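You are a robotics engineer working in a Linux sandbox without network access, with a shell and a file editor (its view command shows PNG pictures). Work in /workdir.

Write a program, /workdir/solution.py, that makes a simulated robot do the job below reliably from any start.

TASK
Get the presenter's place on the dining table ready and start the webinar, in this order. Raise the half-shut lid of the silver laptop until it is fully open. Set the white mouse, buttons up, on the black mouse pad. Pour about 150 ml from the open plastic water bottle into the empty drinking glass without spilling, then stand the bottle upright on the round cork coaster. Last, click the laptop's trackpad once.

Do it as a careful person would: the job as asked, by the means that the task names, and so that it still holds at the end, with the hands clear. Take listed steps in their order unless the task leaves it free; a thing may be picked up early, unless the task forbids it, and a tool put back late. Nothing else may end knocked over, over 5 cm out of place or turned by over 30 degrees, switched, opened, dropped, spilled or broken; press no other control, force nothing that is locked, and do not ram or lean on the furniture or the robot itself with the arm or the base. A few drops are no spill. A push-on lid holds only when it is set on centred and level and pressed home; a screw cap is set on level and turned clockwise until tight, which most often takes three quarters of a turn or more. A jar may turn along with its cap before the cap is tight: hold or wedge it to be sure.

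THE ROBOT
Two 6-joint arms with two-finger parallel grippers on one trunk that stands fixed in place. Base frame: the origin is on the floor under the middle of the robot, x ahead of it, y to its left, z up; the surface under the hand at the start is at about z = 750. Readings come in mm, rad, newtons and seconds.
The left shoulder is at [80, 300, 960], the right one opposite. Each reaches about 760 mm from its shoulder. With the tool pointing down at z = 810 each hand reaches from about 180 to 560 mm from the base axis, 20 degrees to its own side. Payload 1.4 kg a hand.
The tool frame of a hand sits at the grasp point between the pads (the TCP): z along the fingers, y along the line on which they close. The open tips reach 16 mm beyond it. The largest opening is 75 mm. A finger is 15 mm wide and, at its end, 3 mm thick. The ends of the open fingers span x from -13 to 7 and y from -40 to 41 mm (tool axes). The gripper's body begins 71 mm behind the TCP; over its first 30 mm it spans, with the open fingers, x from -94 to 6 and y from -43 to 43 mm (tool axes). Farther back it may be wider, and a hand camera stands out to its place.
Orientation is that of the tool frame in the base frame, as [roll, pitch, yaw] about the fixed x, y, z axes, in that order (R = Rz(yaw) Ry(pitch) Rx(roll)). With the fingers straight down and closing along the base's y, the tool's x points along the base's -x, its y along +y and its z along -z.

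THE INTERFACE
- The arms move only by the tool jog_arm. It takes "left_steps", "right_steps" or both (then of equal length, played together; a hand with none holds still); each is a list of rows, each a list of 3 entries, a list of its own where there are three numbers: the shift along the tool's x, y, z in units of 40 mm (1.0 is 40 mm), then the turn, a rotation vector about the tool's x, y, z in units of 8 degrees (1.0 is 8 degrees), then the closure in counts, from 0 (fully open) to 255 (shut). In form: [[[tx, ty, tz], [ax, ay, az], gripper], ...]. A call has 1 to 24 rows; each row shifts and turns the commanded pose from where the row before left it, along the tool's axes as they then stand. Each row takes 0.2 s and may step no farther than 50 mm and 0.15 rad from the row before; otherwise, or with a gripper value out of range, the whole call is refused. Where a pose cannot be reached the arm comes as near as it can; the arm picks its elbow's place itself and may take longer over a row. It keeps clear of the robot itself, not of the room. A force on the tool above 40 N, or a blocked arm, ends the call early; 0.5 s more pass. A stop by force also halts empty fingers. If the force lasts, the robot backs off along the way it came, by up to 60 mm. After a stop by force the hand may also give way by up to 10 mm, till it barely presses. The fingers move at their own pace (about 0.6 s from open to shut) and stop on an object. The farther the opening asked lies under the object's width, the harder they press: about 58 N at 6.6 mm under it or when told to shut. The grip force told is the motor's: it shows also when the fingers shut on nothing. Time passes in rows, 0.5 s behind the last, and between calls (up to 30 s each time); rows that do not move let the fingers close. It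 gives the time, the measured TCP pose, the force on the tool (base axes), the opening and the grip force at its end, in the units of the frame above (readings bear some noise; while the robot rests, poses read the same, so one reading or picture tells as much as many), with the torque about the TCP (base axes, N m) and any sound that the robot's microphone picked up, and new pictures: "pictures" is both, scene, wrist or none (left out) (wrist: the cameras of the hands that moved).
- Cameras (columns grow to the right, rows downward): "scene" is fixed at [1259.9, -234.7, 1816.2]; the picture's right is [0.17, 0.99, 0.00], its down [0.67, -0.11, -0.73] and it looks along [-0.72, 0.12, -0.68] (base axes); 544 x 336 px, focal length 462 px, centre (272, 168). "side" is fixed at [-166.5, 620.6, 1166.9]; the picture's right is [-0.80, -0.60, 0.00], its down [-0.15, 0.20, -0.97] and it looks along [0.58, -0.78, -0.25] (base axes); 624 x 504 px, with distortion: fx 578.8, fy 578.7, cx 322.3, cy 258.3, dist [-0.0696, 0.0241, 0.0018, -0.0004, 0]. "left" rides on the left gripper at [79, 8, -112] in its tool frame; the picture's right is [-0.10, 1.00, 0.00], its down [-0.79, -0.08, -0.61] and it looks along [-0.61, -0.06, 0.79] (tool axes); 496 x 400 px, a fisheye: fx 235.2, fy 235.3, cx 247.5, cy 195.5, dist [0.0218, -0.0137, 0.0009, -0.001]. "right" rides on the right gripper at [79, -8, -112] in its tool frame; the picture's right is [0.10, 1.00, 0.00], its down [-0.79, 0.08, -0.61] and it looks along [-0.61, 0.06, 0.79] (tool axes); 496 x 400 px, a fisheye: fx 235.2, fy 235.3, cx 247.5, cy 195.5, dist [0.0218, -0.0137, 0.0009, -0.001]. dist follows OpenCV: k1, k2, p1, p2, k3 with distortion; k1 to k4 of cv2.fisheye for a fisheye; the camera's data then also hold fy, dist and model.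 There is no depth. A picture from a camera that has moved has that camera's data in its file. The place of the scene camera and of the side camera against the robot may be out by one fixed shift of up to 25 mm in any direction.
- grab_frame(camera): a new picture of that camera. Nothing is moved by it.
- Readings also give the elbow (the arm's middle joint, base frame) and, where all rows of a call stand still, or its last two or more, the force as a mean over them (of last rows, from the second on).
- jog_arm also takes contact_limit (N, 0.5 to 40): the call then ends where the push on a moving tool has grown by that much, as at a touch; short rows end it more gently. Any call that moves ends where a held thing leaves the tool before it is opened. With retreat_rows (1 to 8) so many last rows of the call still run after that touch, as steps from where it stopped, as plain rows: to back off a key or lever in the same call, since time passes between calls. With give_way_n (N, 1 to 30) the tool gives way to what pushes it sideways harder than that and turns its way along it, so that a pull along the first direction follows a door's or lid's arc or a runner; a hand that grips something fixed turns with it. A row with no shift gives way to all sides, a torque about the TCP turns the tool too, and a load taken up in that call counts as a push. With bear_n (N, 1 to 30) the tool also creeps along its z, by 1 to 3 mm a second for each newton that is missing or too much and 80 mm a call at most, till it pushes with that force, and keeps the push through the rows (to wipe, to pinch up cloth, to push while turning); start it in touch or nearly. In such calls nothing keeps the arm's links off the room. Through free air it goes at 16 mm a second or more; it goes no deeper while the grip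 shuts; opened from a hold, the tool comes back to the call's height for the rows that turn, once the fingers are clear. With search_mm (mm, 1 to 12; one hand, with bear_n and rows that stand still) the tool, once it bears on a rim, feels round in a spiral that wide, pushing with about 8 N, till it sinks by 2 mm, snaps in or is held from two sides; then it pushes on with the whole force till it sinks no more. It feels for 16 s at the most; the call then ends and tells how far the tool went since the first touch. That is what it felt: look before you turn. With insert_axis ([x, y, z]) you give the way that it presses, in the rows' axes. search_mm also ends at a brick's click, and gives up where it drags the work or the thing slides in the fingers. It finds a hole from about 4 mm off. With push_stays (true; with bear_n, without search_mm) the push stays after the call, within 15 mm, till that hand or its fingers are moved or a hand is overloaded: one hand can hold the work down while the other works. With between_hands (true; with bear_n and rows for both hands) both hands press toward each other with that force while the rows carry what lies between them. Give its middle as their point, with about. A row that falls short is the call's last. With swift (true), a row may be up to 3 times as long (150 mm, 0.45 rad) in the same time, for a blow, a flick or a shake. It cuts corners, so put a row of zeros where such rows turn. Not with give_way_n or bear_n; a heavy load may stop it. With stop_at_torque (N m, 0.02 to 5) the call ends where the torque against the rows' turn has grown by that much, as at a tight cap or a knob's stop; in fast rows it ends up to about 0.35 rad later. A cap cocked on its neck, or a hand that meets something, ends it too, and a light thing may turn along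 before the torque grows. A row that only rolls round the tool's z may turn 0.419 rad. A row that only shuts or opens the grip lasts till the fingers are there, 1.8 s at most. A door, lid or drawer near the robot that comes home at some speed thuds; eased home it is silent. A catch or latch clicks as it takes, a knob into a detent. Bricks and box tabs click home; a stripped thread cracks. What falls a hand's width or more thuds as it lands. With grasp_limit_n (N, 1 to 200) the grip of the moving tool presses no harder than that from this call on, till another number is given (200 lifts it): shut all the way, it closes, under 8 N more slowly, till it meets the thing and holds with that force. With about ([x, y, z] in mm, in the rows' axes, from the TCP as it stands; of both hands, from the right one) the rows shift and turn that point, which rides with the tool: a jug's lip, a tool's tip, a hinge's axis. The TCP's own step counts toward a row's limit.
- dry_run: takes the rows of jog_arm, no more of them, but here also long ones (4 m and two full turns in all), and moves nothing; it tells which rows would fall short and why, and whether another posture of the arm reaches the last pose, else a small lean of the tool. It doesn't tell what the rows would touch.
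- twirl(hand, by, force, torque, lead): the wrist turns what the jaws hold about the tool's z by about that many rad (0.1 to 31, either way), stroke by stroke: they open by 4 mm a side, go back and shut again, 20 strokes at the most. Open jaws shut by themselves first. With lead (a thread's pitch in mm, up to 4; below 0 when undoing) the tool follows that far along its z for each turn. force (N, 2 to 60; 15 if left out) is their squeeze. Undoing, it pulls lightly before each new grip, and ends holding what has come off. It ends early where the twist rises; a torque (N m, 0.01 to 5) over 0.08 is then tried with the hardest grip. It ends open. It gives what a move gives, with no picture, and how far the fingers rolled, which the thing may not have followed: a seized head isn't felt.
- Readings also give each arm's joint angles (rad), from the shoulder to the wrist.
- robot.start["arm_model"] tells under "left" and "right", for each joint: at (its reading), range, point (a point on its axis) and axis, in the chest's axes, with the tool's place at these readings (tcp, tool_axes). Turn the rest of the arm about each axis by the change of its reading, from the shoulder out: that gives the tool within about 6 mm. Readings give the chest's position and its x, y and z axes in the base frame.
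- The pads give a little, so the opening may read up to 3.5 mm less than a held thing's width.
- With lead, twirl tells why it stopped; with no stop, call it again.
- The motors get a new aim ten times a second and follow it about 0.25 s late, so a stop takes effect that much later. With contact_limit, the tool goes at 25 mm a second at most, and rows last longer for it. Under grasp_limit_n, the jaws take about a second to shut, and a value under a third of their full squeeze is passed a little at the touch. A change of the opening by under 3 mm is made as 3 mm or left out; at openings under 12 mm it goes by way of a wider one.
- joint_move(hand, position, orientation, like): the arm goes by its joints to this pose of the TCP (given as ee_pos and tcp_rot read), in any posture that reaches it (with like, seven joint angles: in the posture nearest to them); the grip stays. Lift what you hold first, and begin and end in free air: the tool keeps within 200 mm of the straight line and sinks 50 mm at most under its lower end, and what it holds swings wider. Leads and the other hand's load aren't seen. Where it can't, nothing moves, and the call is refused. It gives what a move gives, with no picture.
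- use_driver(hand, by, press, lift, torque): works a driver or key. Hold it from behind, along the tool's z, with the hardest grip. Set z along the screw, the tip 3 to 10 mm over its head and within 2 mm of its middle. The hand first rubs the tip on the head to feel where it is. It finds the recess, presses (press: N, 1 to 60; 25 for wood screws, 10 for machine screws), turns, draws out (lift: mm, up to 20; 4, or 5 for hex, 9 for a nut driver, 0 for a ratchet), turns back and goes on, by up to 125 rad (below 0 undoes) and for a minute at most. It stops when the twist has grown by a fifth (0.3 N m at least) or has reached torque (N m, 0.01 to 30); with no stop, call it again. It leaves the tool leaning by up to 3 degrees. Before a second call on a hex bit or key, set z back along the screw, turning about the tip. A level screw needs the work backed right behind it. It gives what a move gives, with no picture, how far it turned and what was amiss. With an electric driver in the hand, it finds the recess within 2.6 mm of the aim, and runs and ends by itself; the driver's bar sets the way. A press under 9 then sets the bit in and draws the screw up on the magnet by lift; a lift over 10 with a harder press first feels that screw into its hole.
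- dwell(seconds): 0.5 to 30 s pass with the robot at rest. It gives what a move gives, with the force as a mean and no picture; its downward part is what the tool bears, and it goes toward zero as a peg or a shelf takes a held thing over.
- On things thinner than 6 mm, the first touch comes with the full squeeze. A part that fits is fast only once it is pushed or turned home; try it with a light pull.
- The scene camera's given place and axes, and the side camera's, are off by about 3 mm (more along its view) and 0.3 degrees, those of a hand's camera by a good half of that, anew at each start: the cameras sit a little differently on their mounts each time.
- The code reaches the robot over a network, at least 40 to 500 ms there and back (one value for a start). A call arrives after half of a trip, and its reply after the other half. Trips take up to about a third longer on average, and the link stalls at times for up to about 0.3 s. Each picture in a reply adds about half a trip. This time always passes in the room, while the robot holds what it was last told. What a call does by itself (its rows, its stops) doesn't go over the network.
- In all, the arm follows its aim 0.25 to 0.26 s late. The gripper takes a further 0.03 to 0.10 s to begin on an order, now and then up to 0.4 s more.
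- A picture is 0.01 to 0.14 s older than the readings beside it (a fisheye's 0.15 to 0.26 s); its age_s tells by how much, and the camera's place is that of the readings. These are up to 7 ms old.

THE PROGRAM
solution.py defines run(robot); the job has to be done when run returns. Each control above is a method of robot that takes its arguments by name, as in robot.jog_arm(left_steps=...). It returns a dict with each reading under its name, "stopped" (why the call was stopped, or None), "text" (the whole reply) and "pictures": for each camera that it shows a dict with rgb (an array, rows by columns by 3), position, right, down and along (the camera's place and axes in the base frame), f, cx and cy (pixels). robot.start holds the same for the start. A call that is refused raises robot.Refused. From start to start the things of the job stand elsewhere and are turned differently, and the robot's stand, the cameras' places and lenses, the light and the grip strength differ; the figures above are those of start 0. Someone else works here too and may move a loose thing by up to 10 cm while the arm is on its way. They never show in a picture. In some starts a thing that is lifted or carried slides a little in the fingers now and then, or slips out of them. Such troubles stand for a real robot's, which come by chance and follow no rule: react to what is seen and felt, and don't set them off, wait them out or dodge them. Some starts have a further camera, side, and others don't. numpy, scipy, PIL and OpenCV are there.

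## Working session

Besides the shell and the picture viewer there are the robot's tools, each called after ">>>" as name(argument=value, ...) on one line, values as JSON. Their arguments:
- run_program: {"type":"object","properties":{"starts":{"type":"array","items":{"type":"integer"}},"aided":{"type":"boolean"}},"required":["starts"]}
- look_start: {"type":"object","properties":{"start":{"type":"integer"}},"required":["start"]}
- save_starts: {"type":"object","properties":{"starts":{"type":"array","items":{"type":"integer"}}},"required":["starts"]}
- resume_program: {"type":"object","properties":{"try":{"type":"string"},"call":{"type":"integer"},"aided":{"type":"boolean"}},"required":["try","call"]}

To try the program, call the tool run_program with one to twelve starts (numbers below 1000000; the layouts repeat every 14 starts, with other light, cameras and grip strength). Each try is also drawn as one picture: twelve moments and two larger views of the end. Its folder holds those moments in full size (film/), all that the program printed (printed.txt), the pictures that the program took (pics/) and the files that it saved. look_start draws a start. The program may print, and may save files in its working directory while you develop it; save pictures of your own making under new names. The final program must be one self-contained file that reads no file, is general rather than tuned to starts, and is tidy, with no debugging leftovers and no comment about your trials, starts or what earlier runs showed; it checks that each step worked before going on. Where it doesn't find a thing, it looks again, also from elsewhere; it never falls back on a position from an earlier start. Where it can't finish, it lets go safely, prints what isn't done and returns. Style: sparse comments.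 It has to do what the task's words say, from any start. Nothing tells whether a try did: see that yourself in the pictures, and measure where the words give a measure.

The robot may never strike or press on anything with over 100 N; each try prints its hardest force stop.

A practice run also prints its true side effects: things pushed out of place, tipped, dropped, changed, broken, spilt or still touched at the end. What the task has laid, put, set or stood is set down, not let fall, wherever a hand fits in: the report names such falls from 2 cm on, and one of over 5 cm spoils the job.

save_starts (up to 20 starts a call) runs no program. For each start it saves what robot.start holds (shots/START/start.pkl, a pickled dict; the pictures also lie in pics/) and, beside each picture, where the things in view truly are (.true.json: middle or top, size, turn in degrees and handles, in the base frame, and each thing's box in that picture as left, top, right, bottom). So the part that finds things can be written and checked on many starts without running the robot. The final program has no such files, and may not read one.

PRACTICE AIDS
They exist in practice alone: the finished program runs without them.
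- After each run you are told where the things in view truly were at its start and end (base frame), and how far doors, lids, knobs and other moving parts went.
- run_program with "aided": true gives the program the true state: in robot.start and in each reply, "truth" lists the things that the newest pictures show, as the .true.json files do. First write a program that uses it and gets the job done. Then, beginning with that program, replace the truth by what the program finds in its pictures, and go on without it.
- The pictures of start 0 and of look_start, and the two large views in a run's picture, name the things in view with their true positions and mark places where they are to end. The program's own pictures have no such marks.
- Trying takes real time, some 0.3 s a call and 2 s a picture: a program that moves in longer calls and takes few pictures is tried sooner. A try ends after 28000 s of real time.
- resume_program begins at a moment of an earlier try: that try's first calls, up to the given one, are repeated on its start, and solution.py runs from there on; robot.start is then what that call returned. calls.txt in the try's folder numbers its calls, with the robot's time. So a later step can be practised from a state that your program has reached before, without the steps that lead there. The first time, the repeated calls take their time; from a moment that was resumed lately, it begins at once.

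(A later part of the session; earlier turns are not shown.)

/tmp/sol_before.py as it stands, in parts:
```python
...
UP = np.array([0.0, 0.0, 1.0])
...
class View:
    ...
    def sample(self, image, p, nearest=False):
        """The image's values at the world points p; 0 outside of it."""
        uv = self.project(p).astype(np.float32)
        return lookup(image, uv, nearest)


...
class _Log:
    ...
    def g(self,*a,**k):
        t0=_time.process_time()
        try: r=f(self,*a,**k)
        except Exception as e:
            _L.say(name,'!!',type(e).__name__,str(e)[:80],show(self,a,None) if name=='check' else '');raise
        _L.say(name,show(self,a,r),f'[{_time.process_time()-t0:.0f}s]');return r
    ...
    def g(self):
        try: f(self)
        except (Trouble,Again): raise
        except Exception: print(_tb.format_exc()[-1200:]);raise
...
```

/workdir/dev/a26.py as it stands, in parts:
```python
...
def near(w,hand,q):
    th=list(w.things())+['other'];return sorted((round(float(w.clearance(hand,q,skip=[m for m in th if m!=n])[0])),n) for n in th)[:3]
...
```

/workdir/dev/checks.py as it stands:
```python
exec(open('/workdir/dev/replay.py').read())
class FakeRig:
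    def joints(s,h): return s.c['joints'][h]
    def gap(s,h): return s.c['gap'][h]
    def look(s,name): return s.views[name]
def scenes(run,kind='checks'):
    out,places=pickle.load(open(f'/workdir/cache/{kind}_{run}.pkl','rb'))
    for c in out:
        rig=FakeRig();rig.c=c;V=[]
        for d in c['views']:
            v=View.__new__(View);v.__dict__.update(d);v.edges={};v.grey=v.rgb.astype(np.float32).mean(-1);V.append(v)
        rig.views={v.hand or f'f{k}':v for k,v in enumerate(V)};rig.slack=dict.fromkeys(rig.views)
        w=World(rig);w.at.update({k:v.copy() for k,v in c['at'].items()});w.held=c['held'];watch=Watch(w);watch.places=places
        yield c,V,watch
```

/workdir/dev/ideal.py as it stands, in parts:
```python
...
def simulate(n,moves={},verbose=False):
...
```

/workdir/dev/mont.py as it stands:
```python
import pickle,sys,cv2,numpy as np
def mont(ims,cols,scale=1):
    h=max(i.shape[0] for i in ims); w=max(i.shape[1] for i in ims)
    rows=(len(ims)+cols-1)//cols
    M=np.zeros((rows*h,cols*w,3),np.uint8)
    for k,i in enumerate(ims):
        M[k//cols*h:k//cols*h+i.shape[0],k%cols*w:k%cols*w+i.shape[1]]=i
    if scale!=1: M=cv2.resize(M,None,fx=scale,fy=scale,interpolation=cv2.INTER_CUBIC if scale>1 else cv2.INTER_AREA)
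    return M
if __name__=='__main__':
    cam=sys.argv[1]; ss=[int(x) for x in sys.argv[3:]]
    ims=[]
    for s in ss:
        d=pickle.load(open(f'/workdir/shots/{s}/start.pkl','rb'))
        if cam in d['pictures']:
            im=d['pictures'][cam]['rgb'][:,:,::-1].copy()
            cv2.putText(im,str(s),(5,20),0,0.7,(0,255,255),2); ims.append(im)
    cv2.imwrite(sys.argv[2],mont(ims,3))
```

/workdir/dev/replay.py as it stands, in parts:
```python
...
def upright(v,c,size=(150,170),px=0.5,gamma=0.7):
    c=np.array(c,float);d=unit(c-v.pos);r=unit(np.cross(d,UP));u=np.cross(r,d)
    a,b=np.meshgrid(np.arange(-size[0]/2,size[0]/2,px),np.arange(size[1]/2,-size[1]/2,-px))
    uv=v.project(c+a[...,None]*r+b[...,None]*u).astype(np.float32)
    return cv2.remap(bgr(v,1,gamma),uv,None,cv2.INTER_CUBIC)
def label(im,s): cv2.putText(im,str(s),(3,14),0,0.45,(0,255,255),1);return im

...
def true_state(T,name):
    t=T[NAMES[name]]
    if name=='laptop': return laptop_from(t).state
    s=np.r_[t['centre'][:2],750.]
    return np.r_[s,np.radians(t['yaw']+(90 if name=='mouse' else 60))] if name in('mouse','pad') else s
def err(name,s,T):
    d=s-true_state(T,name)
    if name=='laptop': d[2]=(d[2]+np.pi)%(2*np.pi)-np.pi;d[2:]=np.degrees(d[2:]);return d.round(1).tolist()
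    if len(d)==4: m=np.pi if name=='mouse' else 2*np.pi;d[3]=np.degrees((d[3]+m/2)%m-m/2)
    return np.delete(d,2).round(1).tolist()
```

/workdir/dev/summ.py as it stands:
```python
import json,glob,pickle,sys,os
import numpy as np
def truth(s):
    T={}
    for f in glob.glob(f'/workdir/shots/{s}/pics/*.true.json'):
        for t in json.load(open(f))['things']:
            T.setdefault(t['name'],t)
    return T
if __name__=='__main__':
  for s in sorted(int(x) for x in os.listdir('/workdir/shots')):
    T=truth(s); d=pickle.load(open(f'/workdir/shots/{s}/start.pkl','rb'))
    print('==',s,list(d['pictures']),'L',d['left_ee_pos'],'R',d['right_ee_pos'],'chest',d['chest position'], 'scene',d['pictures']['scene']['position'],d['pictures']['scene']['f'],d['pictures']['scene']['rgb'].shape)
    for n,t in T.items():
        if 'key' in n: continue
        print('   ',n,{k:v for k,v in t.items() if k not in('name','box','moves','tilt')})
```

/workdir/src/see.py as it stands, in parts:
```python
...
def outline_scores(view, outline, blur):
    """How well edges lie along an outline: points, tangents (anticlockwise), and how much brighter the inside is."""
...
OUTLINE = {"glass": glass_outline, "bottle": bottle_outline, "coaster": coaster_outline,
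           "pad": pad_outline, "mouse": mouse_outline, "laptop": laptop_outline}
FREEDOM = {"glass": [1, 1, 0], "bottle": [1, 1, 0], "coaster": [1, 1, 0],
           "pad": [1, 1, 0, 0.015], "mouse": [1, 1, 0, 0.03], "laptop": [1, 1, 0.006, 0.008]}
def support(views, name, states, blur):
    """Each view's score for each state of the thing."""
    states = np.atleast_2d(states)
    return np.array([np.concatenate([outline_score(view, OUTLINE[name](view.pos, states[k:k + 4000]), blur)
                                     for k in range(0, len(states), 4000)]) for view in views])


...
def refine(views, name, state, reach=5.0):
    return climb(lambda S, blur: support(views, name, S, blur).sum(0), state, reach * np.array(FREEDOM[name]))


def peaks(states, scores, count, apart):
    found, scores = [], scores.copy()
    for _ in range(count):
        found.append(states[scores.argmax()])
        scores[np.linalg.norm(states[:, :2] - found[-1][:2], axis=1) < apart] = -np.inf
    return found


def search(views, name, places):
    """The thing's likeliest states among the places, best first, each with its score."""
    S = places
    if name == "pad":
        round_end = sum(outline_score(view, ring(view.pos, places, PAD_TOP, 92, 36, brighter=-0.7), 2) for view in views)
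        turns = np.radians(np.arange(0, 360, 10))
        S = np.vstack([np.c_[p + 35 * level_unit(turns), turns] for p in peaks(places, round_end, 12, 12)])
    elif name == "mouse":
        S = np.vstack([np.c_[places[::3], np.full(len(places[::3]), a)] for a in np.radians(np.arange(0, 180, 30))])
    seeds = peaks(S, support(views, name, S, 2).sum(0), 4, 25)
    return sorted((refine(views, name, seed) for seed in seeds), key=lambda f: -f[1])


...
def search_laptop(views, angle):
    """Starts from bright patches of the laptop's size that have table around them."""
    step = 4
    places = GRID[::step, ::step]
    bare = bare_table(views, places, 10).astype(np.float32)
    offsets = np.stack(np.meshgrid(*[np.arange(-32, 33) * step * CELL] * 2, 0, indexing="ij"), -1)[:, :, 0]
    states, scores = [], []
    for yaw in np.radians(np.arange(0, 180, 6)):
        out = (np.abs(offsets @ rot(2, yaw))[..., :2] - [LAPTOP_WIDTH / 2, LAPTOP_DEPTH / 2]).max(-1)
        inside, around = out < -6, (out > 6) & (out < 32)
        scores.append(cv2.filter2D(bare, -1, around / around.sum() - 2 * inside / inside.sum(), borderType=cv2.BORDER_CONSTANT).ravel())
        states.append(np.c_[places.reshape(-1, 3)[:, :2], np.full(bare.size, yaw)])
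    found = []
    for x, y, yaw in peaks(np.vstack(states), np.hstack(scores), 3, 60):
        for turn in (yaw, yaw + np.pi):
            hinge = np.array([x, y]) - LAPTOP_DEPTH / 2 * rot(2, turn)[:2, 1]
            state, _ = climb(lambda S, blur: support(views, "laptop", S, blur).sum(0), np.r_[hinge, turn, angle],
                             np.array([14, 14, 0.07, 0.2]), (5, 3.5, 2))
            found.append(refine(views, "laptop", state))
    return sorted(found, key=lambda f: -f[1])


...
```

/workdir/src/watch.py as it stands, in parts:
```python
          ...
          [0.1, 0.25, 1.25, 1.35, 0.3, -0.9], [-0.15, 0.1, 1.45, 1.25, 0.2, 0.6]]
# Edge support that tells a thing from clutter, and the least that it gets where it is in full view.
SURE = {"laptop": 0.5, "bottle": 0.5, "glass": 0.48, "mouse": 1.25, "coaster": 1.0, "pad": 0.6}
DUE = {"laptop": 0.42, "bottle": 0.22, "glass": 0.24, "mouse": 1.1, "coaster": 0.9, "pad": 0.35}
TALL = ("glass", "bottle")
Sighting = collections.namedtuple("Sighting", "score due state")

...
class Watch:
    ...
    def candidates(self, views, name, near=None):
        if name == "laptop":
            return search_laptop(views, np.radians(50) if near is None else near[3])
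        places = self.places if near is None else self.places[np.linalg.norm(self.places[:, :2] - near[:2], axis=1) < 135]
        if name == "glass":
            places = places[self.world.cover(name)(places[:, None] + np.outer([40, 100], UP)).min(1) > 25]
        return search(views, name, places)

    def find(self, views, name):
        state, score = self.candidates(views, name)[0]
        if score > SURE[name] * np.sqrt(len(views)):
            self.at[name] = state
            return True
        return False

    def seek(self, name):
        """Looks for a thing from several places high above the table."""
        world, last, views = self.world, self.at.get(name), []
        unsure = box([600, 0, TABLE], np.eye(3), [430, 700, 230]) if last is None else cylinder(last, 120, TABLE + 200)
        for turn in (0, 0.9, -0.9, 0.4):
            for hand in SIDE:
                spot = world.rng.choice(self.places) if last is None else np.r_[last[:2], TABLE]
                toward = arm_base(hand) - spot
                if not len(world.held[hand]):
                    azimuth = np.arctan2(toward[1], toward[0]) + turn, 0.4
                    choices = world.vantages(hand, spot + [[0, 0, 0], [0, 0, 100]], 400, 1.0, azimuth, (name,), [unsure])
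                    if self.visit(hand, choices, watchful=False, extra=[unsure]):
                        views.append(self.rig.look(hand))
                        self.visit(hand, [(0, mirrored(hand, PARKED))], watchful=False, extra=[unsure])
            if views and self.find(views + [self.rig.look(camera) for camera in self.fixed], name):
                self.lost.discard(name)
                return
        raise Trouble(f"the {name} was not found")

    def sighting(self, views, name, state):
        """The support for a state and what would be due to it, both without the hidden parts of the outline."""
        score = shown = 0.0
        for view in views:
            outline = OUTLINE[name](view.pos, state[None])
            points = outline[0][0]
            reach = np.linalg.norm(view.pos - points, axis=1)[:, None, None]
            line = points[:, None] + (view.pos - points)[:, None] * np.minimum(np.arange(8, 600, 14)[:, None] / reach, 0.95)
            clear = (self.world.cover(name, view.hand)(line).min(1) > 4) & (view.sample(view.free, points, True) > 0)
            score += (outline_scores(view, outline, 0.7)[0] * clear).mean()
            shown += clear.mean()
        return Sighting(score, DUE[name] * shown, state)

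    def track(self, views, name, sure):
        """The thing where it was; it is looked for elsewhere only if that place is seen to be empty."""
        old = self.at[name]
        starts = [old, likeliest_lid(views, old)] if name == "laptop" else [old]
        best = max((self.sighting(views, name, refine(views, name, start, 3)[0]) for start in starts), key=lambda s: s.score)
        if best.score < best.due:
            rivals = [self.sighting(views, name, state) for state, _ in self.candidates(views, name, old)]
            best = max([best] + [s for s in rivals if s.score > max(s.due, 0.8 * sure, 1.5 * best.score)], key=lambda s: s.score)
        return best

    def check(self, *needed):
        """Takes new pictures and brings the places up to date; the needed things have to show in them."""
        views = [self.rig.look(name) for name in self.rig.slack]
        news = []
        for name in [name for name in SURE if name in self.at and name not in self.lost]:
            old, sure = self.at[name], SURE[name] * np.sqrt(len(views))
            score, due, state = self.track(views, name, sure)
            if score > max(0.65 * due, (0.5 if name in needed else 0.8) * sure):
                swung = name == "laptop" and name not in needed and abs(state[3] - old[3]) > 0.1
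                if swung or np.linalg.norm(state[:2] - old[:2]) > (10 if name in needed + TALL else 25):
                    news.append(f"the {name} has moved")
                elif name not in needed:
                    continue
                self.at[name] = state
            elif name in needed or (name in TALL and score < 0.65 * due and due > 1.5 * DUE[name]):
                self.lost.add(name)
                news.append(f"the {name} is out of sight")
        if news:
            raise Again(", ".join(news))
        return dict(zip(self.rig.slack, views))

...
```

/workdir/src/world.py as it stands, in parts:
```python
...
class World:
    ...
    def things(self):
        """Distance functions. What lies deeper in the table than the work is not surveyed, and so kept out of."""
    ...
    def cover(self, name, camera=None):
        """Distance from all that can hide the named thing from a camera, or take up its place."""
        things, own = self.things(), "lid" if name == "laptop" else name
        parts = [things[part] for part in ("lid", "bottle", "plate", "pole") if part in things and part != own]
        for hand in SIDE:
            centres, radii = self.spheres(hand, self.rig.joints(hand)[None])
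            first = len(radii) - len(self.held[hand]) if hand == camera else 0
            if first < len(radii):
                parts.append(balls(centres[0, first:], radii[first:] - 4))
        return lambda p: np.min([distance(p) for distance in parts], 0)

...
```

```bash
cd /workdir && cat runs/026_start104/printed.txt | head -20; grep -v '^[0-9]* update' runs/026_start104/trace.txt | cut -c1-220 | sed -n 18,45p; tail -n +50 dev/replay.py; cat dev/lib.py
```

```text
Trying anew to pour the water: the glass is out of sight
Stopped: there is no room to pour with the glass in view
Not done: pour the water; stand the bottle on the coaster; click the trackpad
103 set_down [315.4 130.9 754.    3.4] [0s]
107 check ('mouse',) lap [557.  -7.]; bot [ 554. -307.]; gla [ 424. -152.]; coa [ 310. -367.]; pad [325. 150.]; mou [316. 130.] [1s]
107 move_mouse END t=154.4 [7s]
114 check ('glass', 'bottle') lap [557.  -7.]; bot [ 554. -307.]; gla [ 423. -152.]; coa [ 310. -367.]; pad [325. 150.]; mou [316. 130.] [1s]
114 plan_bottle ['right', [0.31, 105.0, 14.0], -0.01, 0] [1s]
120 check () lap [557.  -7.]; bot [ 554. -307.]; gla [ 423. -152.]; coa [ 310. -367.]; pad [325. 150.]; mou [316. 130.] [1s]
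125 check ('bottle',) lap [557.  -7.]; bot [ 554. -307.]; gla [ 423. -152.]; coa [ 310. -367.]; pad [325. 150.]; mou [316. 130.] [1s]
132 check ('bottle',) lap [557.  -7.]; bot [ 555. -307.]; gla [ 423. -152.]; coa [ 310. -367.]; pad [325. 150.]; mou [316. 130.] [1s]
136 reach ('right', 'bottle') err [ 0.1  0.8 -1. ] [3s]
139 take ('right', 'bottle') gap 60.8 weigh 0.36 z 866 None [0s]
140 sight_grip 14.2 [103.1   5. ] tilt 7.2 load 0.36 [0s]
140 plan_pour [ 90. -60.] cost 2.3 eye [-99.8 208.3 154.9] [1s]
147 check () lap [557.  -7.]; gla [ 423. -152.]; coa [ 310. -367.]; pad [325. 150.]; mou [316. 130.] [1s]
148 carry err [ 2.5  0.9 -1.4] [1s]
153 check () lap [557.  -7.]; gla [ 423. -152.]; coa [ 310. -367.]; pad [325. 150.]; mou [316. 130.] [1s]
158 check !! Again the glass is out of sight ('glass',) lap [557.  -7.]; gla [ 423. -152.]; coa [ 310. -367.]; pad [325. 150.]; mou [316. 130.]
158 pour !! Again the glass is out of sight 
164 check () lap [557.  -7.]; gla [ 423. -152.]; coa [ 310. -367.]; pad [325. 150.]; mou [316. 130.] [1s]
180 seek ('glass',) lap [557.  -7.]; gla [338. 135.]; coa [ 310. -367.]; pad [325. 150.]; mou [316. 130.] [3s]
184 check ('glass',) lap [557.  -7.]; gla [338. 136.]; coa [ 310. -367.]; pad [325. 150.]; mou [316. 130.] [1s]
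185 sight_grip 18.7 [99.7  2.6] tilt 4.5 load 0.40 [0s]
185 plan_pour !! Trouble there is no room to pour with the glass in view 
185 pour !! Trouble there is no room to pour with the glass in view 
186 sight_grip 21.2 [95.7 -5.1] tilt 6.9 load 0.40 [0s]
187 carry err [-0.3  0.8  0.5] [0s]
191 check () lap [557.  -7.]; gla [338. 136.]; coa [ 310. -367.]; pad [325. 150.]; mou [316. 130.] [1s]
191 sight_grip 19.4 [102.9  12.6] tilt 1.6 load 0.40 [1s]
199 set_down [ 428. -244.  750.] [0s]
    uv=v.project(c+a[...,None]*r+b[...,None]*u).astype(np.float32)
    return cv2.remap(bgr(v,1,gamma),uv,None,cv2.INTER_CUBIC)
def label(im,s): cv2.putText(im,str(s),(3,14),0,0.45,(0,255,255),1);return im

NAMES={'glass':'drinking glass','bottle':'water bottle','coaster':'cork coaster','pad':'mouse pad','mouse':'computer mouse','laptop':'laptop lid'}
def true_state(T,name):
    t=T[NAMES[name]]
    if name=='laptop': return laptop_from(t).state
    s=np.r_[t['centre'][:2],750.]
    return np.r_[s,np.radians(t['yaw']+(90 if name=='mouse' else 60))] if name in('mouse','pad') else s
def err(name,s,T):
    d=s-true_state(T,name)
    if name=='laptop': d[2]=(d[2]+np.pi)%(2*np.pi)-np.pi;d[2:]=np.degrees(d[2:]);return d.round(1).tolist()
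    if len(d)==4: m=np.pi if name=='mouse' else 2*np.pi;d[3]=np.degrees((d[3]+m/2)%m-m/2)
    return np.delete(d,2).round(1).tolist()
import sys,pickle,json,glob,os,time
for f in open('/workdir/src/ORDER').read().split():
    if os.path.exists(f'/workdir/src/{f}.py'): exec(compile(open(f'/workdir/src/{f}.py').read(),f'/workdir/src/{f}.py','exec'))
np.set_printoptions(precision=3,suppress=True,linewidth=200)
sys.path.insert(0,'/workdir/dev')
from summ import truth
from mont import mont
def load(s): return pickle.load(open(f'/workdir/shots/{s}/start.pkl','rb'))
def draw(im,v,P,col=(0,255,0),sc=1,closed=False,dots=False):
    uv=(v.project(P)+0.5)*sc-0.5
    if dots:
        for p in uv.reshape(-1,2): cv2.circle(im,tuple(int(x) for x in np.round(p)),1,col,-1)
    else: cv2.polylines(im,[np.round(uv*16).astype(np.int32)],closed,col,1,cv2.LINE_AA,4)
def circ(c,r,z,n=48):
    a=np.linspace(0,2*np.pi,n); return np.stack([c[0]+r*np.cos(a),c[1]+r*np.sin(a),np.full(n,z)],-1)
def draw_truth(im,v,T,sc=1):
    if 'cork coaster' in T: draw(im,v,circ(T['cork coaster']['centre'],50,756),sc=sc)
    if 'water bottle' in T:
        c=T['water bottle']['centre']
        for r,z in((32,755),(14,963)): draw(im,v,circ(c,r,z),sc=sc)
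    if 'drinking glass' in T:
        c=T['drinking glass']['centre']
        for r,z in((28,750),(35.5,860)): draw(im,v,circ(c,r,z),sc=sc)
    if 'computer mouse' in T:
        t=T['computer mouse'];R=rot(2,np.radians(t['yaw']));draw(im,v,np.array([[-29,-51,0],[29,-51,0],[29,51,0],[-29,51,0]])@R.T+t['centre'],sc=sc,closed=True)
    if 'laptop lid' in T:
        t=T['laptop lid'];a=unit(t['axis']);n=np.cross(UP,a);an=np.radians(t['now']);e=n*np.cos(an)+UP*np.sin(an);p=np.array(t['pivot'])
        def rect(e,p):
            c=[p-176*a,p+176*a,p+176*a+243*e,p-176*a+243*e,p-176*a]
            return np.concatenate([np.linspace(c[i],c[i+1],20) for i in range(4)])
        draw(im,v,rect(e,p),sc=sc);draw(im,v,rect(n,p+[0,0,3]),sc=sc)
def load_views(run):
    log=pickle.load(open(f'/workdir/runs/{run}/log.pkl','rb'));V=[];last=None
    for n,(name,k,r) in enumerate(log):
        if 'left_joint angles' in r: last=r
        for c,p in r.get('pictures',{}).items():
            if c in SIDE:
                v=View(p,c,from_reading(c,last[c+'_joint angles']),0.45 if last[c+'_grasp_force']>5 and c=='right' and last[c+'_finger_gap']>40 else 0.,last[c+'_finger_gap'])
            else: v=View(p)
            v.name=c;v.truth=r.get('truth');v.reading=last;v.call=n
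            V.append(v)
    return V
def bgr(v,sc=1,gamma=1):
    im=v.rgb[:,:,::-1].copy()
    if gamma!=1: im=(255*(im/255.)**gamma).astype(np.uint8)
    return cv2.resize(im,None,fx=sc,fy=sc,interpolation=cv2.INTER_CUBIC) if sc!=1 else im
class FakeRobot:
    def __init__(s,n): s.start=load(n)
def laptop_from(t):
    return Laptop(t['pivot'][0],t['pivot'][1],np.arctan2(t['axis'][1],t['axis'][0]),np.radians(t['now']))
def fake_world(s,after=True):
    g=Rig(FakeRobot(s));W=World(g);T=truth(s)
    W.laptop=laptop_from(T['laptop lid']);c=lambda n:np.r_[T[n]['centre'][:2],750.]
    W.bottle,W.glass,W.coaster,W.pad=c('water bottle'),c('drinking glass'),c('cork coaster'),c('mouse pad')
    W.mouse=np.r_[c('computer mouse'),np.radians(T['computer mouse']['yaw']+90)]
    L=W.laptop;c=L.hinge+311*L.along-84*L.front;W.clutter=[(c,120,1150)]
    if after: W.laptop=Laptop(*L.state[:3],LID_OPEN);W.mouse[:2]=W.pad[:2]
    for h in SIDE:
        q=np.array([-0.3*SIDE[h],-0.5,1.95,1.2,0,0]);p,R=fk(h,q);g.read=dict(g.read);g.read[h+'_joint angles']=to_reading(h,q);g.read[h+'_ee_pos']=p;g.read[h+'_tcp_rot']=Rotation.from_matrix(R).as_euler('xyz')
    return W
```

```bash
cd /workdir && export OMP_NUM_THREADS=1 OPENBLAS_NUM_THREADS=1 && cat > dev/h1.py <<'E'
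exec(open('/workdir/dev/checks.py').read())
t=np.array([478,-177,750.]);ims=[]
for kind in('checks','finds'):
  for c,V,watch in scenes('026_start104',kind):
    if c['call'] in (153,158,164,184) or (kind=='finds' and c['call']>100):
        old=np.array([423,-152,750.]);sure=SURE['glass']*np.sqrt(len(V))
        s=watch.sighting(V,'glass',refine(V,'glass',old,3)[0]);g=watch.sighting(V,'glass',refine(V,'glass',t,4)[0])
        print(kind,c['call'],len(V),f'sure {sure:.2f} old {s.score:.2f}/{s.due:.2f} true {g.score:.2f}/{g.due:.2f}',g.state,support(V,'glass',g.state,0.7).ravel().round(2),[(st[:2].round().tolist(),round(x,2)) for st,x in watch.candidates(V,'glass',old)][:3])
        if c['call'] in (158,164) or kind=='finds':
            for v in V:
                im=upright(v,[450,-165,805],(260,200),1.0);ims.append(label(im,f'{c["call"]} {v.hand}'))
while len(ims)%4: ims.append(0*ims[0])
cv2.imwrite('view/a.png',np.vstack([np.hstack(ims[k:k+4]) for k in range(0,len(ims),4)]))
E
python3 dev/h1.py
```

```text
checks 153 4 sure 0.96 old 0.86/0.64 true 0.29/0.56 [ 465.753 -189.626  750.   ] [0.01 0.12 0.21 0.01] [([423.0, -152.0], np.float64(0.79)), ([417.0, -10.0], np.float64(0.76)), ([376.0, -202.0], np.float64(0.66))]
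checks 158 4 sure 0.96 old 0.23/0.76 true 0.38/0.56 [ 479.411 -183.924  750.   ] [ 0.05  0.14  0.22 -0.04] [([419.0, -8.0], np.float64(0.71)), ([481.0, -39.0], np.float64(0.54)), ([393.0, -33.0], np.float64(0.48))]
checks 164 4 sure 0.96 old 0.26/0.69 true 0.34/0.52 [ 478.383 -185.879  750.   ] [ 0.01  0.18  0.16 -0.02] [([414.0, -13.0], np.float64(0.74)), ([477.0, -44.0], np.float64(0.51)), ([366.0, -212.0], np.float64(0.48))]
checks 184 4 sure 0.96 old 0.26/0.77 true 0.36/0.59 [ 471.079 -183.345  750.   ] [0.01 0.23 0.14 0.03] [([416.0, -11.0], np.float64(0.68)), ([483.0, -37.0], np.float64(0.55)), ([390.0, -34.0], np.float64(0.51))]
finds 170 3 sure 0.83 old 0.20/0.55 true 0.61/0.39 [ 476.186 -175.492  750.   ] [ 0.43  0.07 -0.01] [([416.0, -11.0], np.float64(0.72)), ([481.0, -39.0], np.float64(0.59)), ([365.0, -216.0], np.float64(0.44))]
finds 175 4 sure 0.96 old 0.22/0.77 true 1.01/0.64 [ 475.628 -175.651  750.   ] [ 0.42  0.41  0.08 -0.01] [([476.0, -176.0], np.float64(0.9)), ([416.0, -10.0], np.float64(0.72)), ([481.0, -40.0], np.float64(0.6))]
finds 180 5 sure 1.07 old 0.33/0.93 true 1.22/0.84 [ 476.93  -175.984  750.   ] [ 0.42  0.38  0.24  0.06 -0.01] [([477.0, -176.0], np.float64(1.1)), ([416.0, -10.0], np.float64(0.75)), ([482.0, -39.0], np.float64(0.6))]
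```

View /workdir/view/a.png

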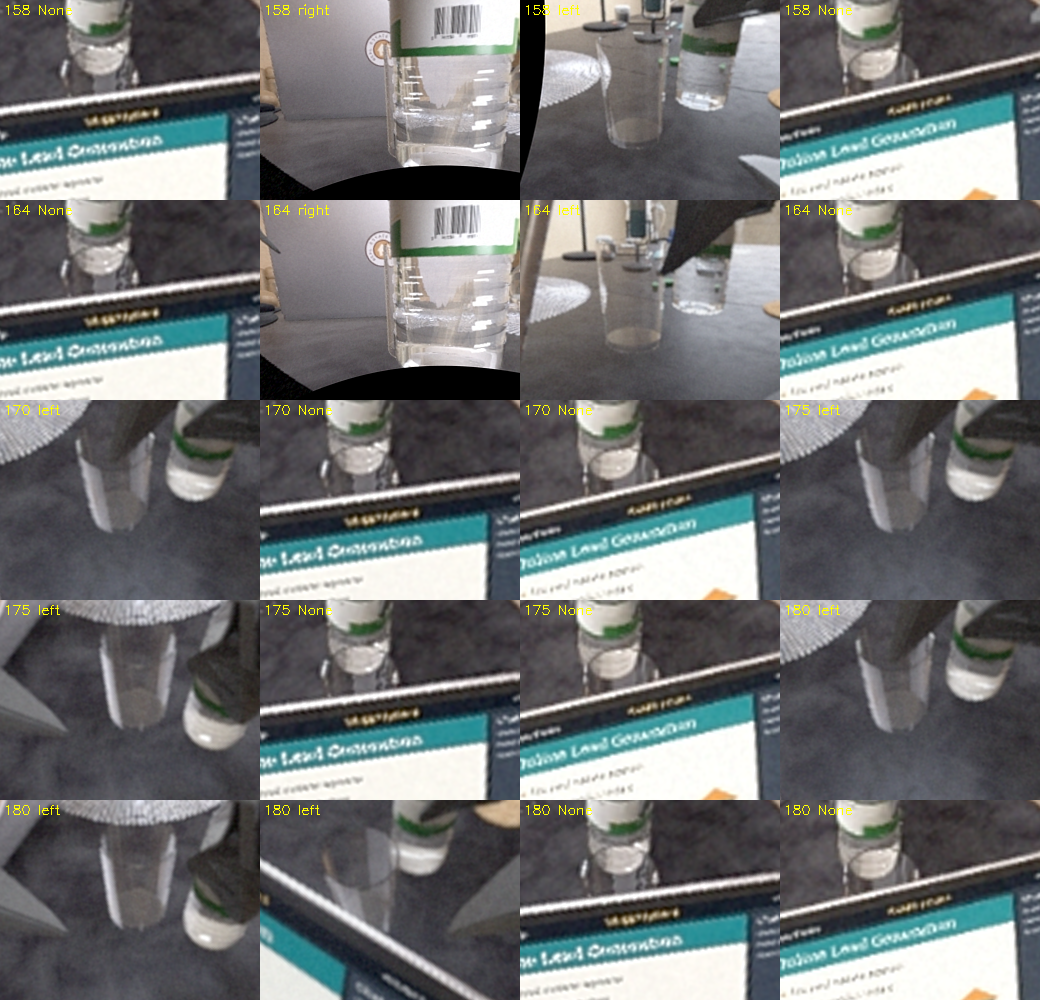

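```bash
cd /workdir && export OMP_NUM_THREADS=1 OPENBLAS_NUM_THREADS=1 && mkdir -p bak/026 && cp src/* bak/026/ && python3 - <<'E'
import re
p='/workdir/src/world.py';s=open(p).read()
s=s.replace('''        things, own = self.things(), "lid" if name == "laptop" else name
        parts = [things[part] for part in ("lid", "bottle", "plate", "pole") if part in things and part != own]
''','''        things, own = self.things(), ("laptop", "lid") if name == "laptop" else (name,)
        parts = [things[part] for part in ("laptop", "lid", "mouse", "bottle", "plate", "pole") if part in things and part not in own]
''')
open(p,'w').write(s)
p='/workdir/src/watch.py';s=open(p).read()
s=s.replace('''        if name == "glass":
            places = places[self.world.cover(name)(places[:, None] + np.outer([40, 100], UP)).min(1) > 25]
''','''        if name in TALL:
            places = places[self.world.cover(name)(places[:, None] + np.outer([20, 100], UP)).min(1) > 22]
''')
s=s.replace('''            score += (outline_scores(view, outline, 0.7)[0] * clear).mean()
            shown += clear.mean()
        return Sighting(score, DUE[name] * shown, state)
''','''            scores = scores + outline_scores(view, outline, 0.7)[0] * clear
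            shown += clear.mean()
        return Sighting(scores.mean(), np.sort(scores)[:len(scores) * 2 // 3].mean(), DUE[name] * shown, state)
''').replace("score = shown = 0.0","scores = shown = 0.0").replace('"score due state"','"score even due state"').replace("score, due, state = self.track","score, _, due, state = self.track")
open(p,'w').write(s)
E
cat > dev/f5.py <<'E'
exec(open('/workdir/dev/checks.py').read())
def rate_(watch,V,name,t,near=None):
    g=[];b=[]
    for st,s in watch.candidates(V,name,near):
        x=watch.sighting(V,name,st);d=np.linalg.norm(st[:2]-t[:2])
        (g if d<15 else b if d>25 else []).append(x.even/np.sqrt(len(V)))
    return f'{max(g+[0]):.2f}/{max(b+[0]):.2f}'
for run in sys.argv[1:]:
    S=list(scenes(run,'finds'));c,V,watch=S[0];T=truth(int(run.split('start')[1])%14);o=[]
    for name in SURE:
        t=true_state(T,name);o.append(name[:3]+' '+rate_(watch,V,name,t));watch.at[name]=t
    o2=[]
    for name in list(SURE)[1:]:
        t=true_state(T,name);W=[v for v in V[2:] if v.hand and (v.sample(v.free,OUTLINE[name](v.pos,t[None])[0][0],True)>0).mean()>0.95]
        W=sorted(W,key=lambda v:abs(np.linalg.norm(v.pos-t[:3])-400))[:2]+[v for v in V if not v.hand]
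        o2.append(name[:3]+' '+rate_(watch,W,name,t))
    print(run[-3:],' '.join(o),'|',' '.join(o2),flush=True)
    for c,V,watch in S[1:]:
        if c['name']=='glass': t=np.array([478,-177,750.]);print('   seek',c['call'],len(V),rate_(watch,V,'glass',t),rate_(watch,V,'glass',t,c['at']['glass']))
E
R=$(ls runs | grep -E '^02[56]_start'); echo $R | tr ' ' '\n' | xargs -P2 -n9 python3 dev/f5.py
```

```text
101 lap 1.00/0.24 bot 1.11/0.03 gla 0.80/0.09 mou 3.99/1.48 coa 4.71/0.51 pad 0.86/0.05 | bot 0.85/0.06 gla 0.63/0.14 mou 3.66/1.11 coa 3.83/0.38 pad 0.60/0.09
t43 lap 1.11/0.14 bot 0.78/0.02 gla 0.60/0.03 mou 5.12/3.22 coa 5.21/0.00 pad 0.79/0.05 | bot 0.78/0.13 gla 0.64/0.07 mou 3.68/1.21 coa 4.05/0.00 pad 0.45/0.03
102 lap 1.03/0.18 bot 0.97/0.08 gla 0.75/0.00 mou 4.84/0.72 coa 4.03/0.06 pad 0.92/0.07 | bot 0.82/0.01 gla 0.64/0.09 mou 3.78/0.49 coa 3.37/0.70 pad 0.50/0.09
t44 lap 0.84/0.13 bot 1.29/0.05 gla 0.52/0.12 mou 3.62/0.79 coa 4.77/0.55 pad 0.66/0.20 | bot 0.80/0.07 gla 0.59/0.14 mou 4.04/0.90 coa 3.99/0.66 pad 0.33/0.05
103 lap 0.82/0.08 bot 0.80/0.10 gla 0.94/0.09 mou 5.27/1.38 coa 4.44/0.44 pad 0.96/0.02 | bot 0.69/0.16 gla 0.65/0.07 mou 3.69/1.15 coa 3.92/0.00 pad 0.60/0.13
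t46 lap 0.90/0.09 bot 0.91/0.13 gla 0.80/0.08 mou 4.73/0.68 coa 4.11/0.66 pad 0.95/0.10 | bot 0.80/0.05 gla 0.61/0.20 mou 3.07/0.70 coa 3.54/0.65 pad 0.57/0.08
t56 lap 0.85/0.14 bot 0.90/0.07 gla 0.74/0.15 mou 4.01/1.24 coa 4.35/0.17 pad 0.89/0.13 | bot 0.69/0.00 gla 0.59/0.15 mou 3.30/0.95 coa 3.86/0.03 pad 0.53/0.11
104 lap 1.04/0.16 bot 1.02/0.01 gla 0.91/0.12 mou 4.40/1.50 coa 3.65/0.47 pad 0.78/0.06 | bot 0.68/0.00 gla 0.73/0.06 mou 3.89/1.11 coa 4.09/0.00 pad 0.48/0.00
t59 lap 1.04/0.17 bot 1.36/0.08 gla 0.66/0.07 mou 3.83/1.47 coa 4.88/0.55 pad 0.83/0.10 | bot 0.85/0.00 gla 0.50/0.04 mou 3.12/1.23 coa 4.06/0.00 pad 0.52/0.07
   seek 170 3 0.00/0.03 0.00/0.00
   seek 175 4 0.26/0.00 0.26/0.05
   seek 180 5 0.33/0.03 0.33/0.00
105 lap 0.76/0.10 bot 0.71/0.09 gla 0.69/0.10 mou 5.59/1.66 coa 5.62/0.40 pad 0.89/0.14 | bot 0.60/0.02 gla 0.47/0.07 mou 3.16/1.22 coa 3.90/0.62 pad 0.58/0.10
t61 lap 0.72/0.10 bot 1.04/0.10 gla 1.01/0.12 mou 5.01/1.11 coa 4.51/0.66 pad 0.93/0.06 | bot 0.78/0.08 gla 0.71/0.05 mou 2.87/1.13 coa 3.91/0.34 pad 0.53/0.01
106 lap 0.89/0.15 bot 0.85/0.03 gla 0.81/0.10 mou 3.94/1.33 coa 4.93/0.75 pad 0.78/0.21 | bot 0.55/0.01 gla 0.55/0.10 mou 3.65/0.99 coa 3.53/0.91 pad 0.54/0.10
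t64 lap 1.09/0.12 bot 0.77/0.00 gla 0.74/0.07 mou 3.87/1.07 coa 4.45/0.60 pad 0.84/0.20 | bot 0.51/0.00 gla 0.49/0.13 mou 3.48/0.68 coa 2.37/0.50 pad 0.59/0.16
107 lap 0.85/0.14 bot 0.75/0.05 gla 0.75/0.09 mou 5.25/2.37 coa 5.41/0.00 pad 1.03/0.19 | bot 0.66/0.00 gla 0.54/0.09 mou 3.69/1.35 coa 3.01/0.42 pad 0.52/0.07
t66 lap 0.85/0.15 bot 1.19/0.08 gla 0.84/0.06 mou 5.18/1.84 coa 6.09/0.04 pad 0.76/0.08 | bot 0.75/0.06 gla 0.57/0.09 mou 3.05/2.23 coa 3.92/0.00 pad 0.69/0.01
108 lap 0.78/0.12 bot 1.02/0.03 gla 0.82/0.03 mou 5.45/1.66 coa 6.09/0.64 pad 0.75/0.09 | bot 0.51/0.00 gla 0.57/0.07 mou 3.97/1.35 coa 4.04/0.00 pad 0.53/0.07
100 lap 0.83/0.12 bot 1.27/0.08 gla 0.56/0.11 mou 2.98/1.20 coa 4.66/0.53 pad 0.62/0.23 | bot 0.81/0.05 gla 0.61/0.10 mou 2.84/0.82 coa 3.94/0.59 pad 0.56/0.21
109 lap 1.14/0.17 bot 0.82/0.08 gla 0.93/0.09 mou 4.86/1.49 coa 4.57/0.36 pad 0.92/0.03 | bot 0.65/0.05 gla 0.64/0.11 mou 4.09/1.29 coa 3.75/0.00 pad 0.53/0.04
```

```bash
cd /workdir && export OMP_NUM_THREADS=1 OPENBLAS_NUM_THREADS=1 && python3 - <<'E'
p='/workdir/src/watch.py';s=open(p).read()
s=s.replace('''# Edge support that tells a thing from clutter, and the least that it gets where it is in full view.
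SURE = {"laptop": 0.5, "bottle": 0.5, "glass": 0.48, "mouse": 1.25, "coaster": 1.0, "pad": 0.6}
''','''# Edge support that tells a thing from clutter, on its whole outline and on the weaker two thirds of it,
# and the least that it gets in a picture that has it in full view.
SURE = {"laptop": 0.5, "bottle": 0.5, "glass": 0.48, "mouse": 1.25, "coaster": 1.0, "pad": 0.6}
EVEN = {"laptop": 0.4, "bottle": 0.28, "glass": 0.24, "mouse": 1.8, "coaster": 1.4, "pad": 0.3}
''')
s=s.replace('''    def find(self, views, name):
        state, score = self.candidates(views, name)[0]
        if score > SURE[name] * np.sqrt(len(views)):
            self.at[name] = state
            return True
        return False
''','''    def find(self, views, name, near=None):
        best = max(self.candidates(views, name, near), key=lambda s: s.even)
        if best.even < EVEN[name] * np.sqrt(len(views)):
            return False
        self.at[name] = best.state
        return True
''')
s=s.replace('''        if name == "laptop":
            return search_laptop(views, np.radians(50) if near is None else near[3])
        places = self.places if near is None else self.places[np.linalg.norm(self.places[:, :2] - near[:2], axis=1) < 135]
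        if name in TALL:
            places = places[self.world.cover(name)(places[:, None] + np.outer([20, 100], UP)).min(1) > 22]
        return search(views, name, places)
''','''        places = self.places if near is None else self.places[np.linalg.norm(self.places[:, :2] - near[:2], axis=1) < 135]
        if name in TALL:
            places = places[self.world.cover(name)(places[:, None] + np.outer([20, 100], UP)).min(1) > 22]
        found = search_laptop(views, 0.87 if near is None else near[3]) if name == "laptop" else search(views, name, places)
        return [self.sighting(views, name, state) for state in found]
''')
s=s.replace('''        for turn in (0, 0.9, -0.9, 0.4):
''','''        for turn, near in ((0, last), (0.9, last), (-0.9, last), (0.4, last), (-0.4, None)):
''').replace("for camera in self.fixed], name):","for camera in self.fixed], name, near):")
s=s.replace('''            rivals = [self.sighting(views, name, state) for state, _ in self.candidates(views, name, old)]
            best = max([best] + [s for s in rivals if s.score > max(s.due, 0.8 * sure, 1.5 * best.score)], key=lambda s: s.score)
''','''            rivals = [s for s in self.candidates(views, name, old) if s.score > max(s.due, 0.8 * sure, 1.5 * best.score)]
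            best = max([best] + rivals, key=lambda s: s.score)
''').replace("refine(views, name, start, 3)[0])","refine(views, name, start, 3))")
open(p,'w').write(s)
p='/workdir/src/see.py';s=open(p).read()
s=s.replace("reach * np.array(FREEDOM[name]))\n","reach * np.array(FREEDOM[name]))[0]\n")
s=s.replace('''    """The thing's likeliest states among the places, best first, each with its score."""''','''    """The thing's likeliest states among the places."""''')
s=s.replace('''    seeds = peaks(S, support(views, name, S, 2).sum(0), 4, 25)
    return sorted((refine(views, name, seed) for seed in seeds), key=lambda f: -f[1])
''','''    return [refine(views, name, seed) for seed in peaks(S, support(views, name, S, 2).sum(0), 6, 25)]
''')
s=s.replace('''            found.append(refine(views, "laptop", state))
    return sorted(found, key=lambda f: -f[1])
''','''            found.append(refine(views, "laptop", state))
    return found
''')
open(p,'w').write(s)
E
grep -n "refine(" src/*.py; cat dev/ideal.py dev/stress.py dev/all.sh
```

```text
src/see.py:131:def refine(views, name, state, reach=5.0):
src/see.py:152:    return [refine(views, name, seed) for seed in peaks(S, support(views, name, S, 2).sum(0), 6, 25)]
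src/see.py:186:            found.append(refine(views, "laptop", state))
src/watch.py:94:        best = max((self.sighting(views, name, refine(views, name, start, 3)) for start in starts), key=lambda s: s.score)
# the job on an ideal robot with perfect sight; usage: ideal.py layouts... [shift=name:seed]
exec(open('/workdir/dev/lib.py').read())
import traceback
class Ideal:
    class Refused(Exception): pass
    def __init__(s,n):
        s.start=load(n);s.r=dict(s.start);s.notes=[];s.calls=0;s.job=None;s.least=(999,'')
        s.pose={h:fk(h,from_reading(h,s.r[h+'_joint angles'])) for h in SIDE};s.update()
    def update(s):
        s.r=dict(s.r,stopped=None,heard="click",text="")
        for h,(p,R) in s.pose.items():
            q=ik(h,p,R)[0];s.r[h+'_joint angles']=to_reading(h,q);s.r[h+'_ee_pos']=p;s.r[h+'_tcp_rot']=Rotation.from_matrix(R).as_euler('xyz')
        s.calls+=1;return s.r
    def joint_move(s,**k): return s.update()
    def jog_arm(s,**k):
        for h in SIDE:
            rows=k.get(h+'_steps')
            if not rows: continue
            assert len(rows)<=24
            p,R=s.pose[h]
            for t,w,g in rows:
                assert np.linalg.norm(t)*40<=50 and np.linalg.norm(w)*np.radians(8)<=0.15,(t,w)
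                p=p+R@np.array(t)*40;R=R@expm(np.array(w)*np.radians(8))
            s.pose[h]=p,R;s.r['time_s']+=0.2*len(rows)+0.7
            gap=75*(1-g/255)
            if g==255 and 'grasp_limit_n' in k: gap={20:56,35:62}[k['grasp_limit_n']]
            elif g==255 and s.r[h+'_finger_gap']>50 and s.job.thing and s.job.hand==h: gap=s.r[h+'_finger_gap']
            s.r[h+'_finger_gap']=gap
        return s.update()
Rig.command=lambda s,h,q:q
Rig.pose=lambda s,h:s.told(h)
Rig.weigh=lambda s,h:0.4
Rig.look=Rig.snap=lambda s,n:None
Job.sight_grip=lambda s,v:1
class Gauge:
    def __init__(s,v,g,l): s.level,s.wet,s.n=l,False,0
    def update(s,v):
        s.n+=1
        if s.n>17: s.wet=True;s.level+=4
        return s.level
def simulate(n,moves={},verbose=False):
    rb=Ideal(n);job=rb.job=Job(rb);T=truth(n);at=job.at
    def survey():
        for h in SIDE: rb.pose[h]=fk(h,mirrored(h,PARKED));job.rig.aim[h]=rb.pose[h]
        job.rig.read=rb.update();c=lambda n:np.r_[T[n]['centre'][:2],750.]
        at.update(laptop=laptop_from(T['laptop lid']).state,bottle=c('water bottle'),glass=c('drinking glass'),coaster=c('cork coaster'),
                  pad=np.r_[c('mouse pad'),np.radians(T['mouse pad']['yaw']+60)],mouse=np.r_[c('computer mouse'),np.radians(T['computer mouse']['yaw']+90)])
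        for k,d in moves.items(): at[k][:2]+=d
        job.watch.places=GRID[::4,::4].reshape(-1,3)
    def check(*need):
        job.checks=getattr(job,'checks',0)+1
        for h in SIDE:
            L=job.world.laptop;p=job.rig.pose(h)[0];d=p-L.hinge
            if abs(job.rig.gap(h)-FORK_GAP)<1 and abs(abs(d@L.along)-148)<5: at['laptop'][3]=max(at['laptop'][3],fork_angle(L,p)-0.1)
        return {k:None for k in job.rig.slack}
    job.watch.survey=survey;job.watch.check=check
    out=[]
    for name in ('choose','plan_bottle','plan_pour'):
        def wrap(f,name=name):
            def g(*a):
                r=f(*a);out.append('%s eye%s cost %.0f sc %.0f'%(np.degrees(r[:2]).round(),((lambda p,R:p+R@CAMERA_AT)(*fk(other_hand(job.hand),r[2][0][1]))-at['glass']).round(),r[2][0][0],max(s for s,t,p in rank_pours(job.world,job.hand,job.grip) if (t,p)==r[:2])) if name=='plan_pour' else r[0][0]+(str(GRIPS.index(r[1])) if name=='plan_bottle' else ''));return r
            return g
        setattr(job,name,wrap(getattr(job,name)))
    t0=time.time();tight=[]
    def follow(hand,path,*a,**k):
        c=job.world.clearance(hand,densify(path),skip=('beyond',),slack={'table':15});z=fk(hand,densify(path))[0][:,2];tight.append('%.0f'%c.min()+('*' if c.min()<min(c[0],c[-1],25)-3 else '')+(f'^{z.max()-max(z[0],z[-1]):.0f}' if job.thing and hand==job.hand and z.max()>max(z[0],z[-1])+8 else ''));return Watch.follow(job.watch,hand,path,*a,**k)
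    job.watch.follow=follow
    try:
        job.work();job.finish()
    except (Trouble,Again) as e: out.append('!! '+str(e))
    print(n,moves,' '.join(out),'calls',rb.calls,'checks',job.checks,'t',round(rb.r['time_s']),'cpu',round(time.time()-t0),' '.join(tight),flush=True)
    return job
if __name__=='__main__':
    for n in sys.argv[1:]: simulate(int(n))
exec(open('/workdir/dev/ideal.py').read().split("if __name__")[0])
def free_move(n,name,rng):
    T=truth(n);c=lambda k:np.r_[T[k]['centre'][:2],750.]
    at=dict(bottle=c('water bottle'),glass=c('drinking glass'),coaster=c('cork coaster'),pad=c('mouse pad'),mouse=c('computer mouse'));R=dict(bottle=32,glass=35,coaster=50,pad=115,mouse=50)
    L=laptop_from(T['laptop lid'])
    for _ in range(500):
        d=rng.uniform(50,100)*level_unit(rng.uniform(0,7));p=at[name]+d
        if p[0]>200+R[name] and min([np.linalg.norm(p-q)-R[k]-R[name] for k,q in at.items() if k!=name]+[min(L.base()(p),L.lid(1.9)(p+np.array([[0,0,10],[0,0,100],[0,0,200]])[:2+(name=='bottle')]).min())-R[name]])>20: return {name:d[:2].round()}
    return {}
for a in sys.argv[2:]:
    n=int(a);rng=np.random.default_rng(n+100*int(sys.argv[1]))
    for name in ('glass','glass',rng.choice(['bottle','mouse','coaster','pad'])):
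        try: simulate(n,free_move(n,str(name),rng))
        except Exception: traceback.print_exc()
#!/bin/bash
cd /workdir; export OMP_NUM_THREADS=1 OPENBLAS_NUM_THREADS=1
(python3 dev/ideal.py 0 1 2 3 4 5 6 > /tmp/o1 2>&1 &  python3 dev/ideal.py 7 8 9 10 11 12 13 > /tmp/o2 2>&1; wait); cat /tmp/o1 /tmp/o2 | grep -v resisted | cut -c1-200 | uniq -c
```

```bash
cd /workdir && export OMP_NUM_THREADS=1 OPENBLAS_NUM_THREADS=1 && cat > /tmp/t1.py <<'E'
exec(open('/workdir/dev/ideal.py').read().split("if __name__")[0])
T=truth(6);g=np.array(T['drinking glass']['centre'][:2]);print(g)
simulate(6,{'glass':np.array([477,-176])-g})
E
python3 /tmp/t1.py & 
cat > /tmp/t2.py <<'E'
exec(open('/workdir/dev/checks.py').read())
for run in ['026_start104','026_start100']:
    S=list(scenes(run,'finds'));c,V,watch=S[0];T=truth(int(run.split('start')[1])%14);t0=time.time()
    print(run,[(n,watch.find(V,n),err(n,watch.at[n],T)) for n in SURE],time.time()-t0)
    for c,V,watch in S[1:]: print(c['call'],c['name'],watch.find(V,c['name'],c['at'][c['name']]),watch.at[c['name']])
E
python3 /tmp/t2.py; wait
```

```text
[ 425. -151.]
6 {'glass': array([ 52., -25.])} l l r0 [ 90. -45.] eye[-159.  231.  136.] cost 11 sc 20 l calls 100 checks 22 t 192 cpu 6 53 52 41 23 46 33 20 38 36 20 20 53 53
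026_start104 [('laptop', True, [-2.3, -2.8, -0.2, -0.5]), ('bottle', True, [-1.7, -1.0]), ('glass', True, [-1.2, -1.1]), ('mouse', True, [1.1, -2.9, -0.1]), ('coaster', True, [0.1, -1.3]), ('pad', True, [0.6, -1.9, 5.1])] 18.88415288925171
170 glass False [ 423.471 -152.164  750.   ]
175 glass True [ 475.661 -175.685  750.   ]
180 glass True [ 476.97  -175.967  750.   ]
026_start100 [('laptop', True, [-3.5, -3.7, 0.0, -0.4]), ('bottle', True, [-4.0, -1.0]), ('glass', True, [-1.9, -0.3]), ('mouse', True, [-1.2, -1.6, -0.4]), ('coaster', True, [-2.9, 0.6]), ('pad', True, [2.6, -3.2, -1.1])] 18.479770183563232
```

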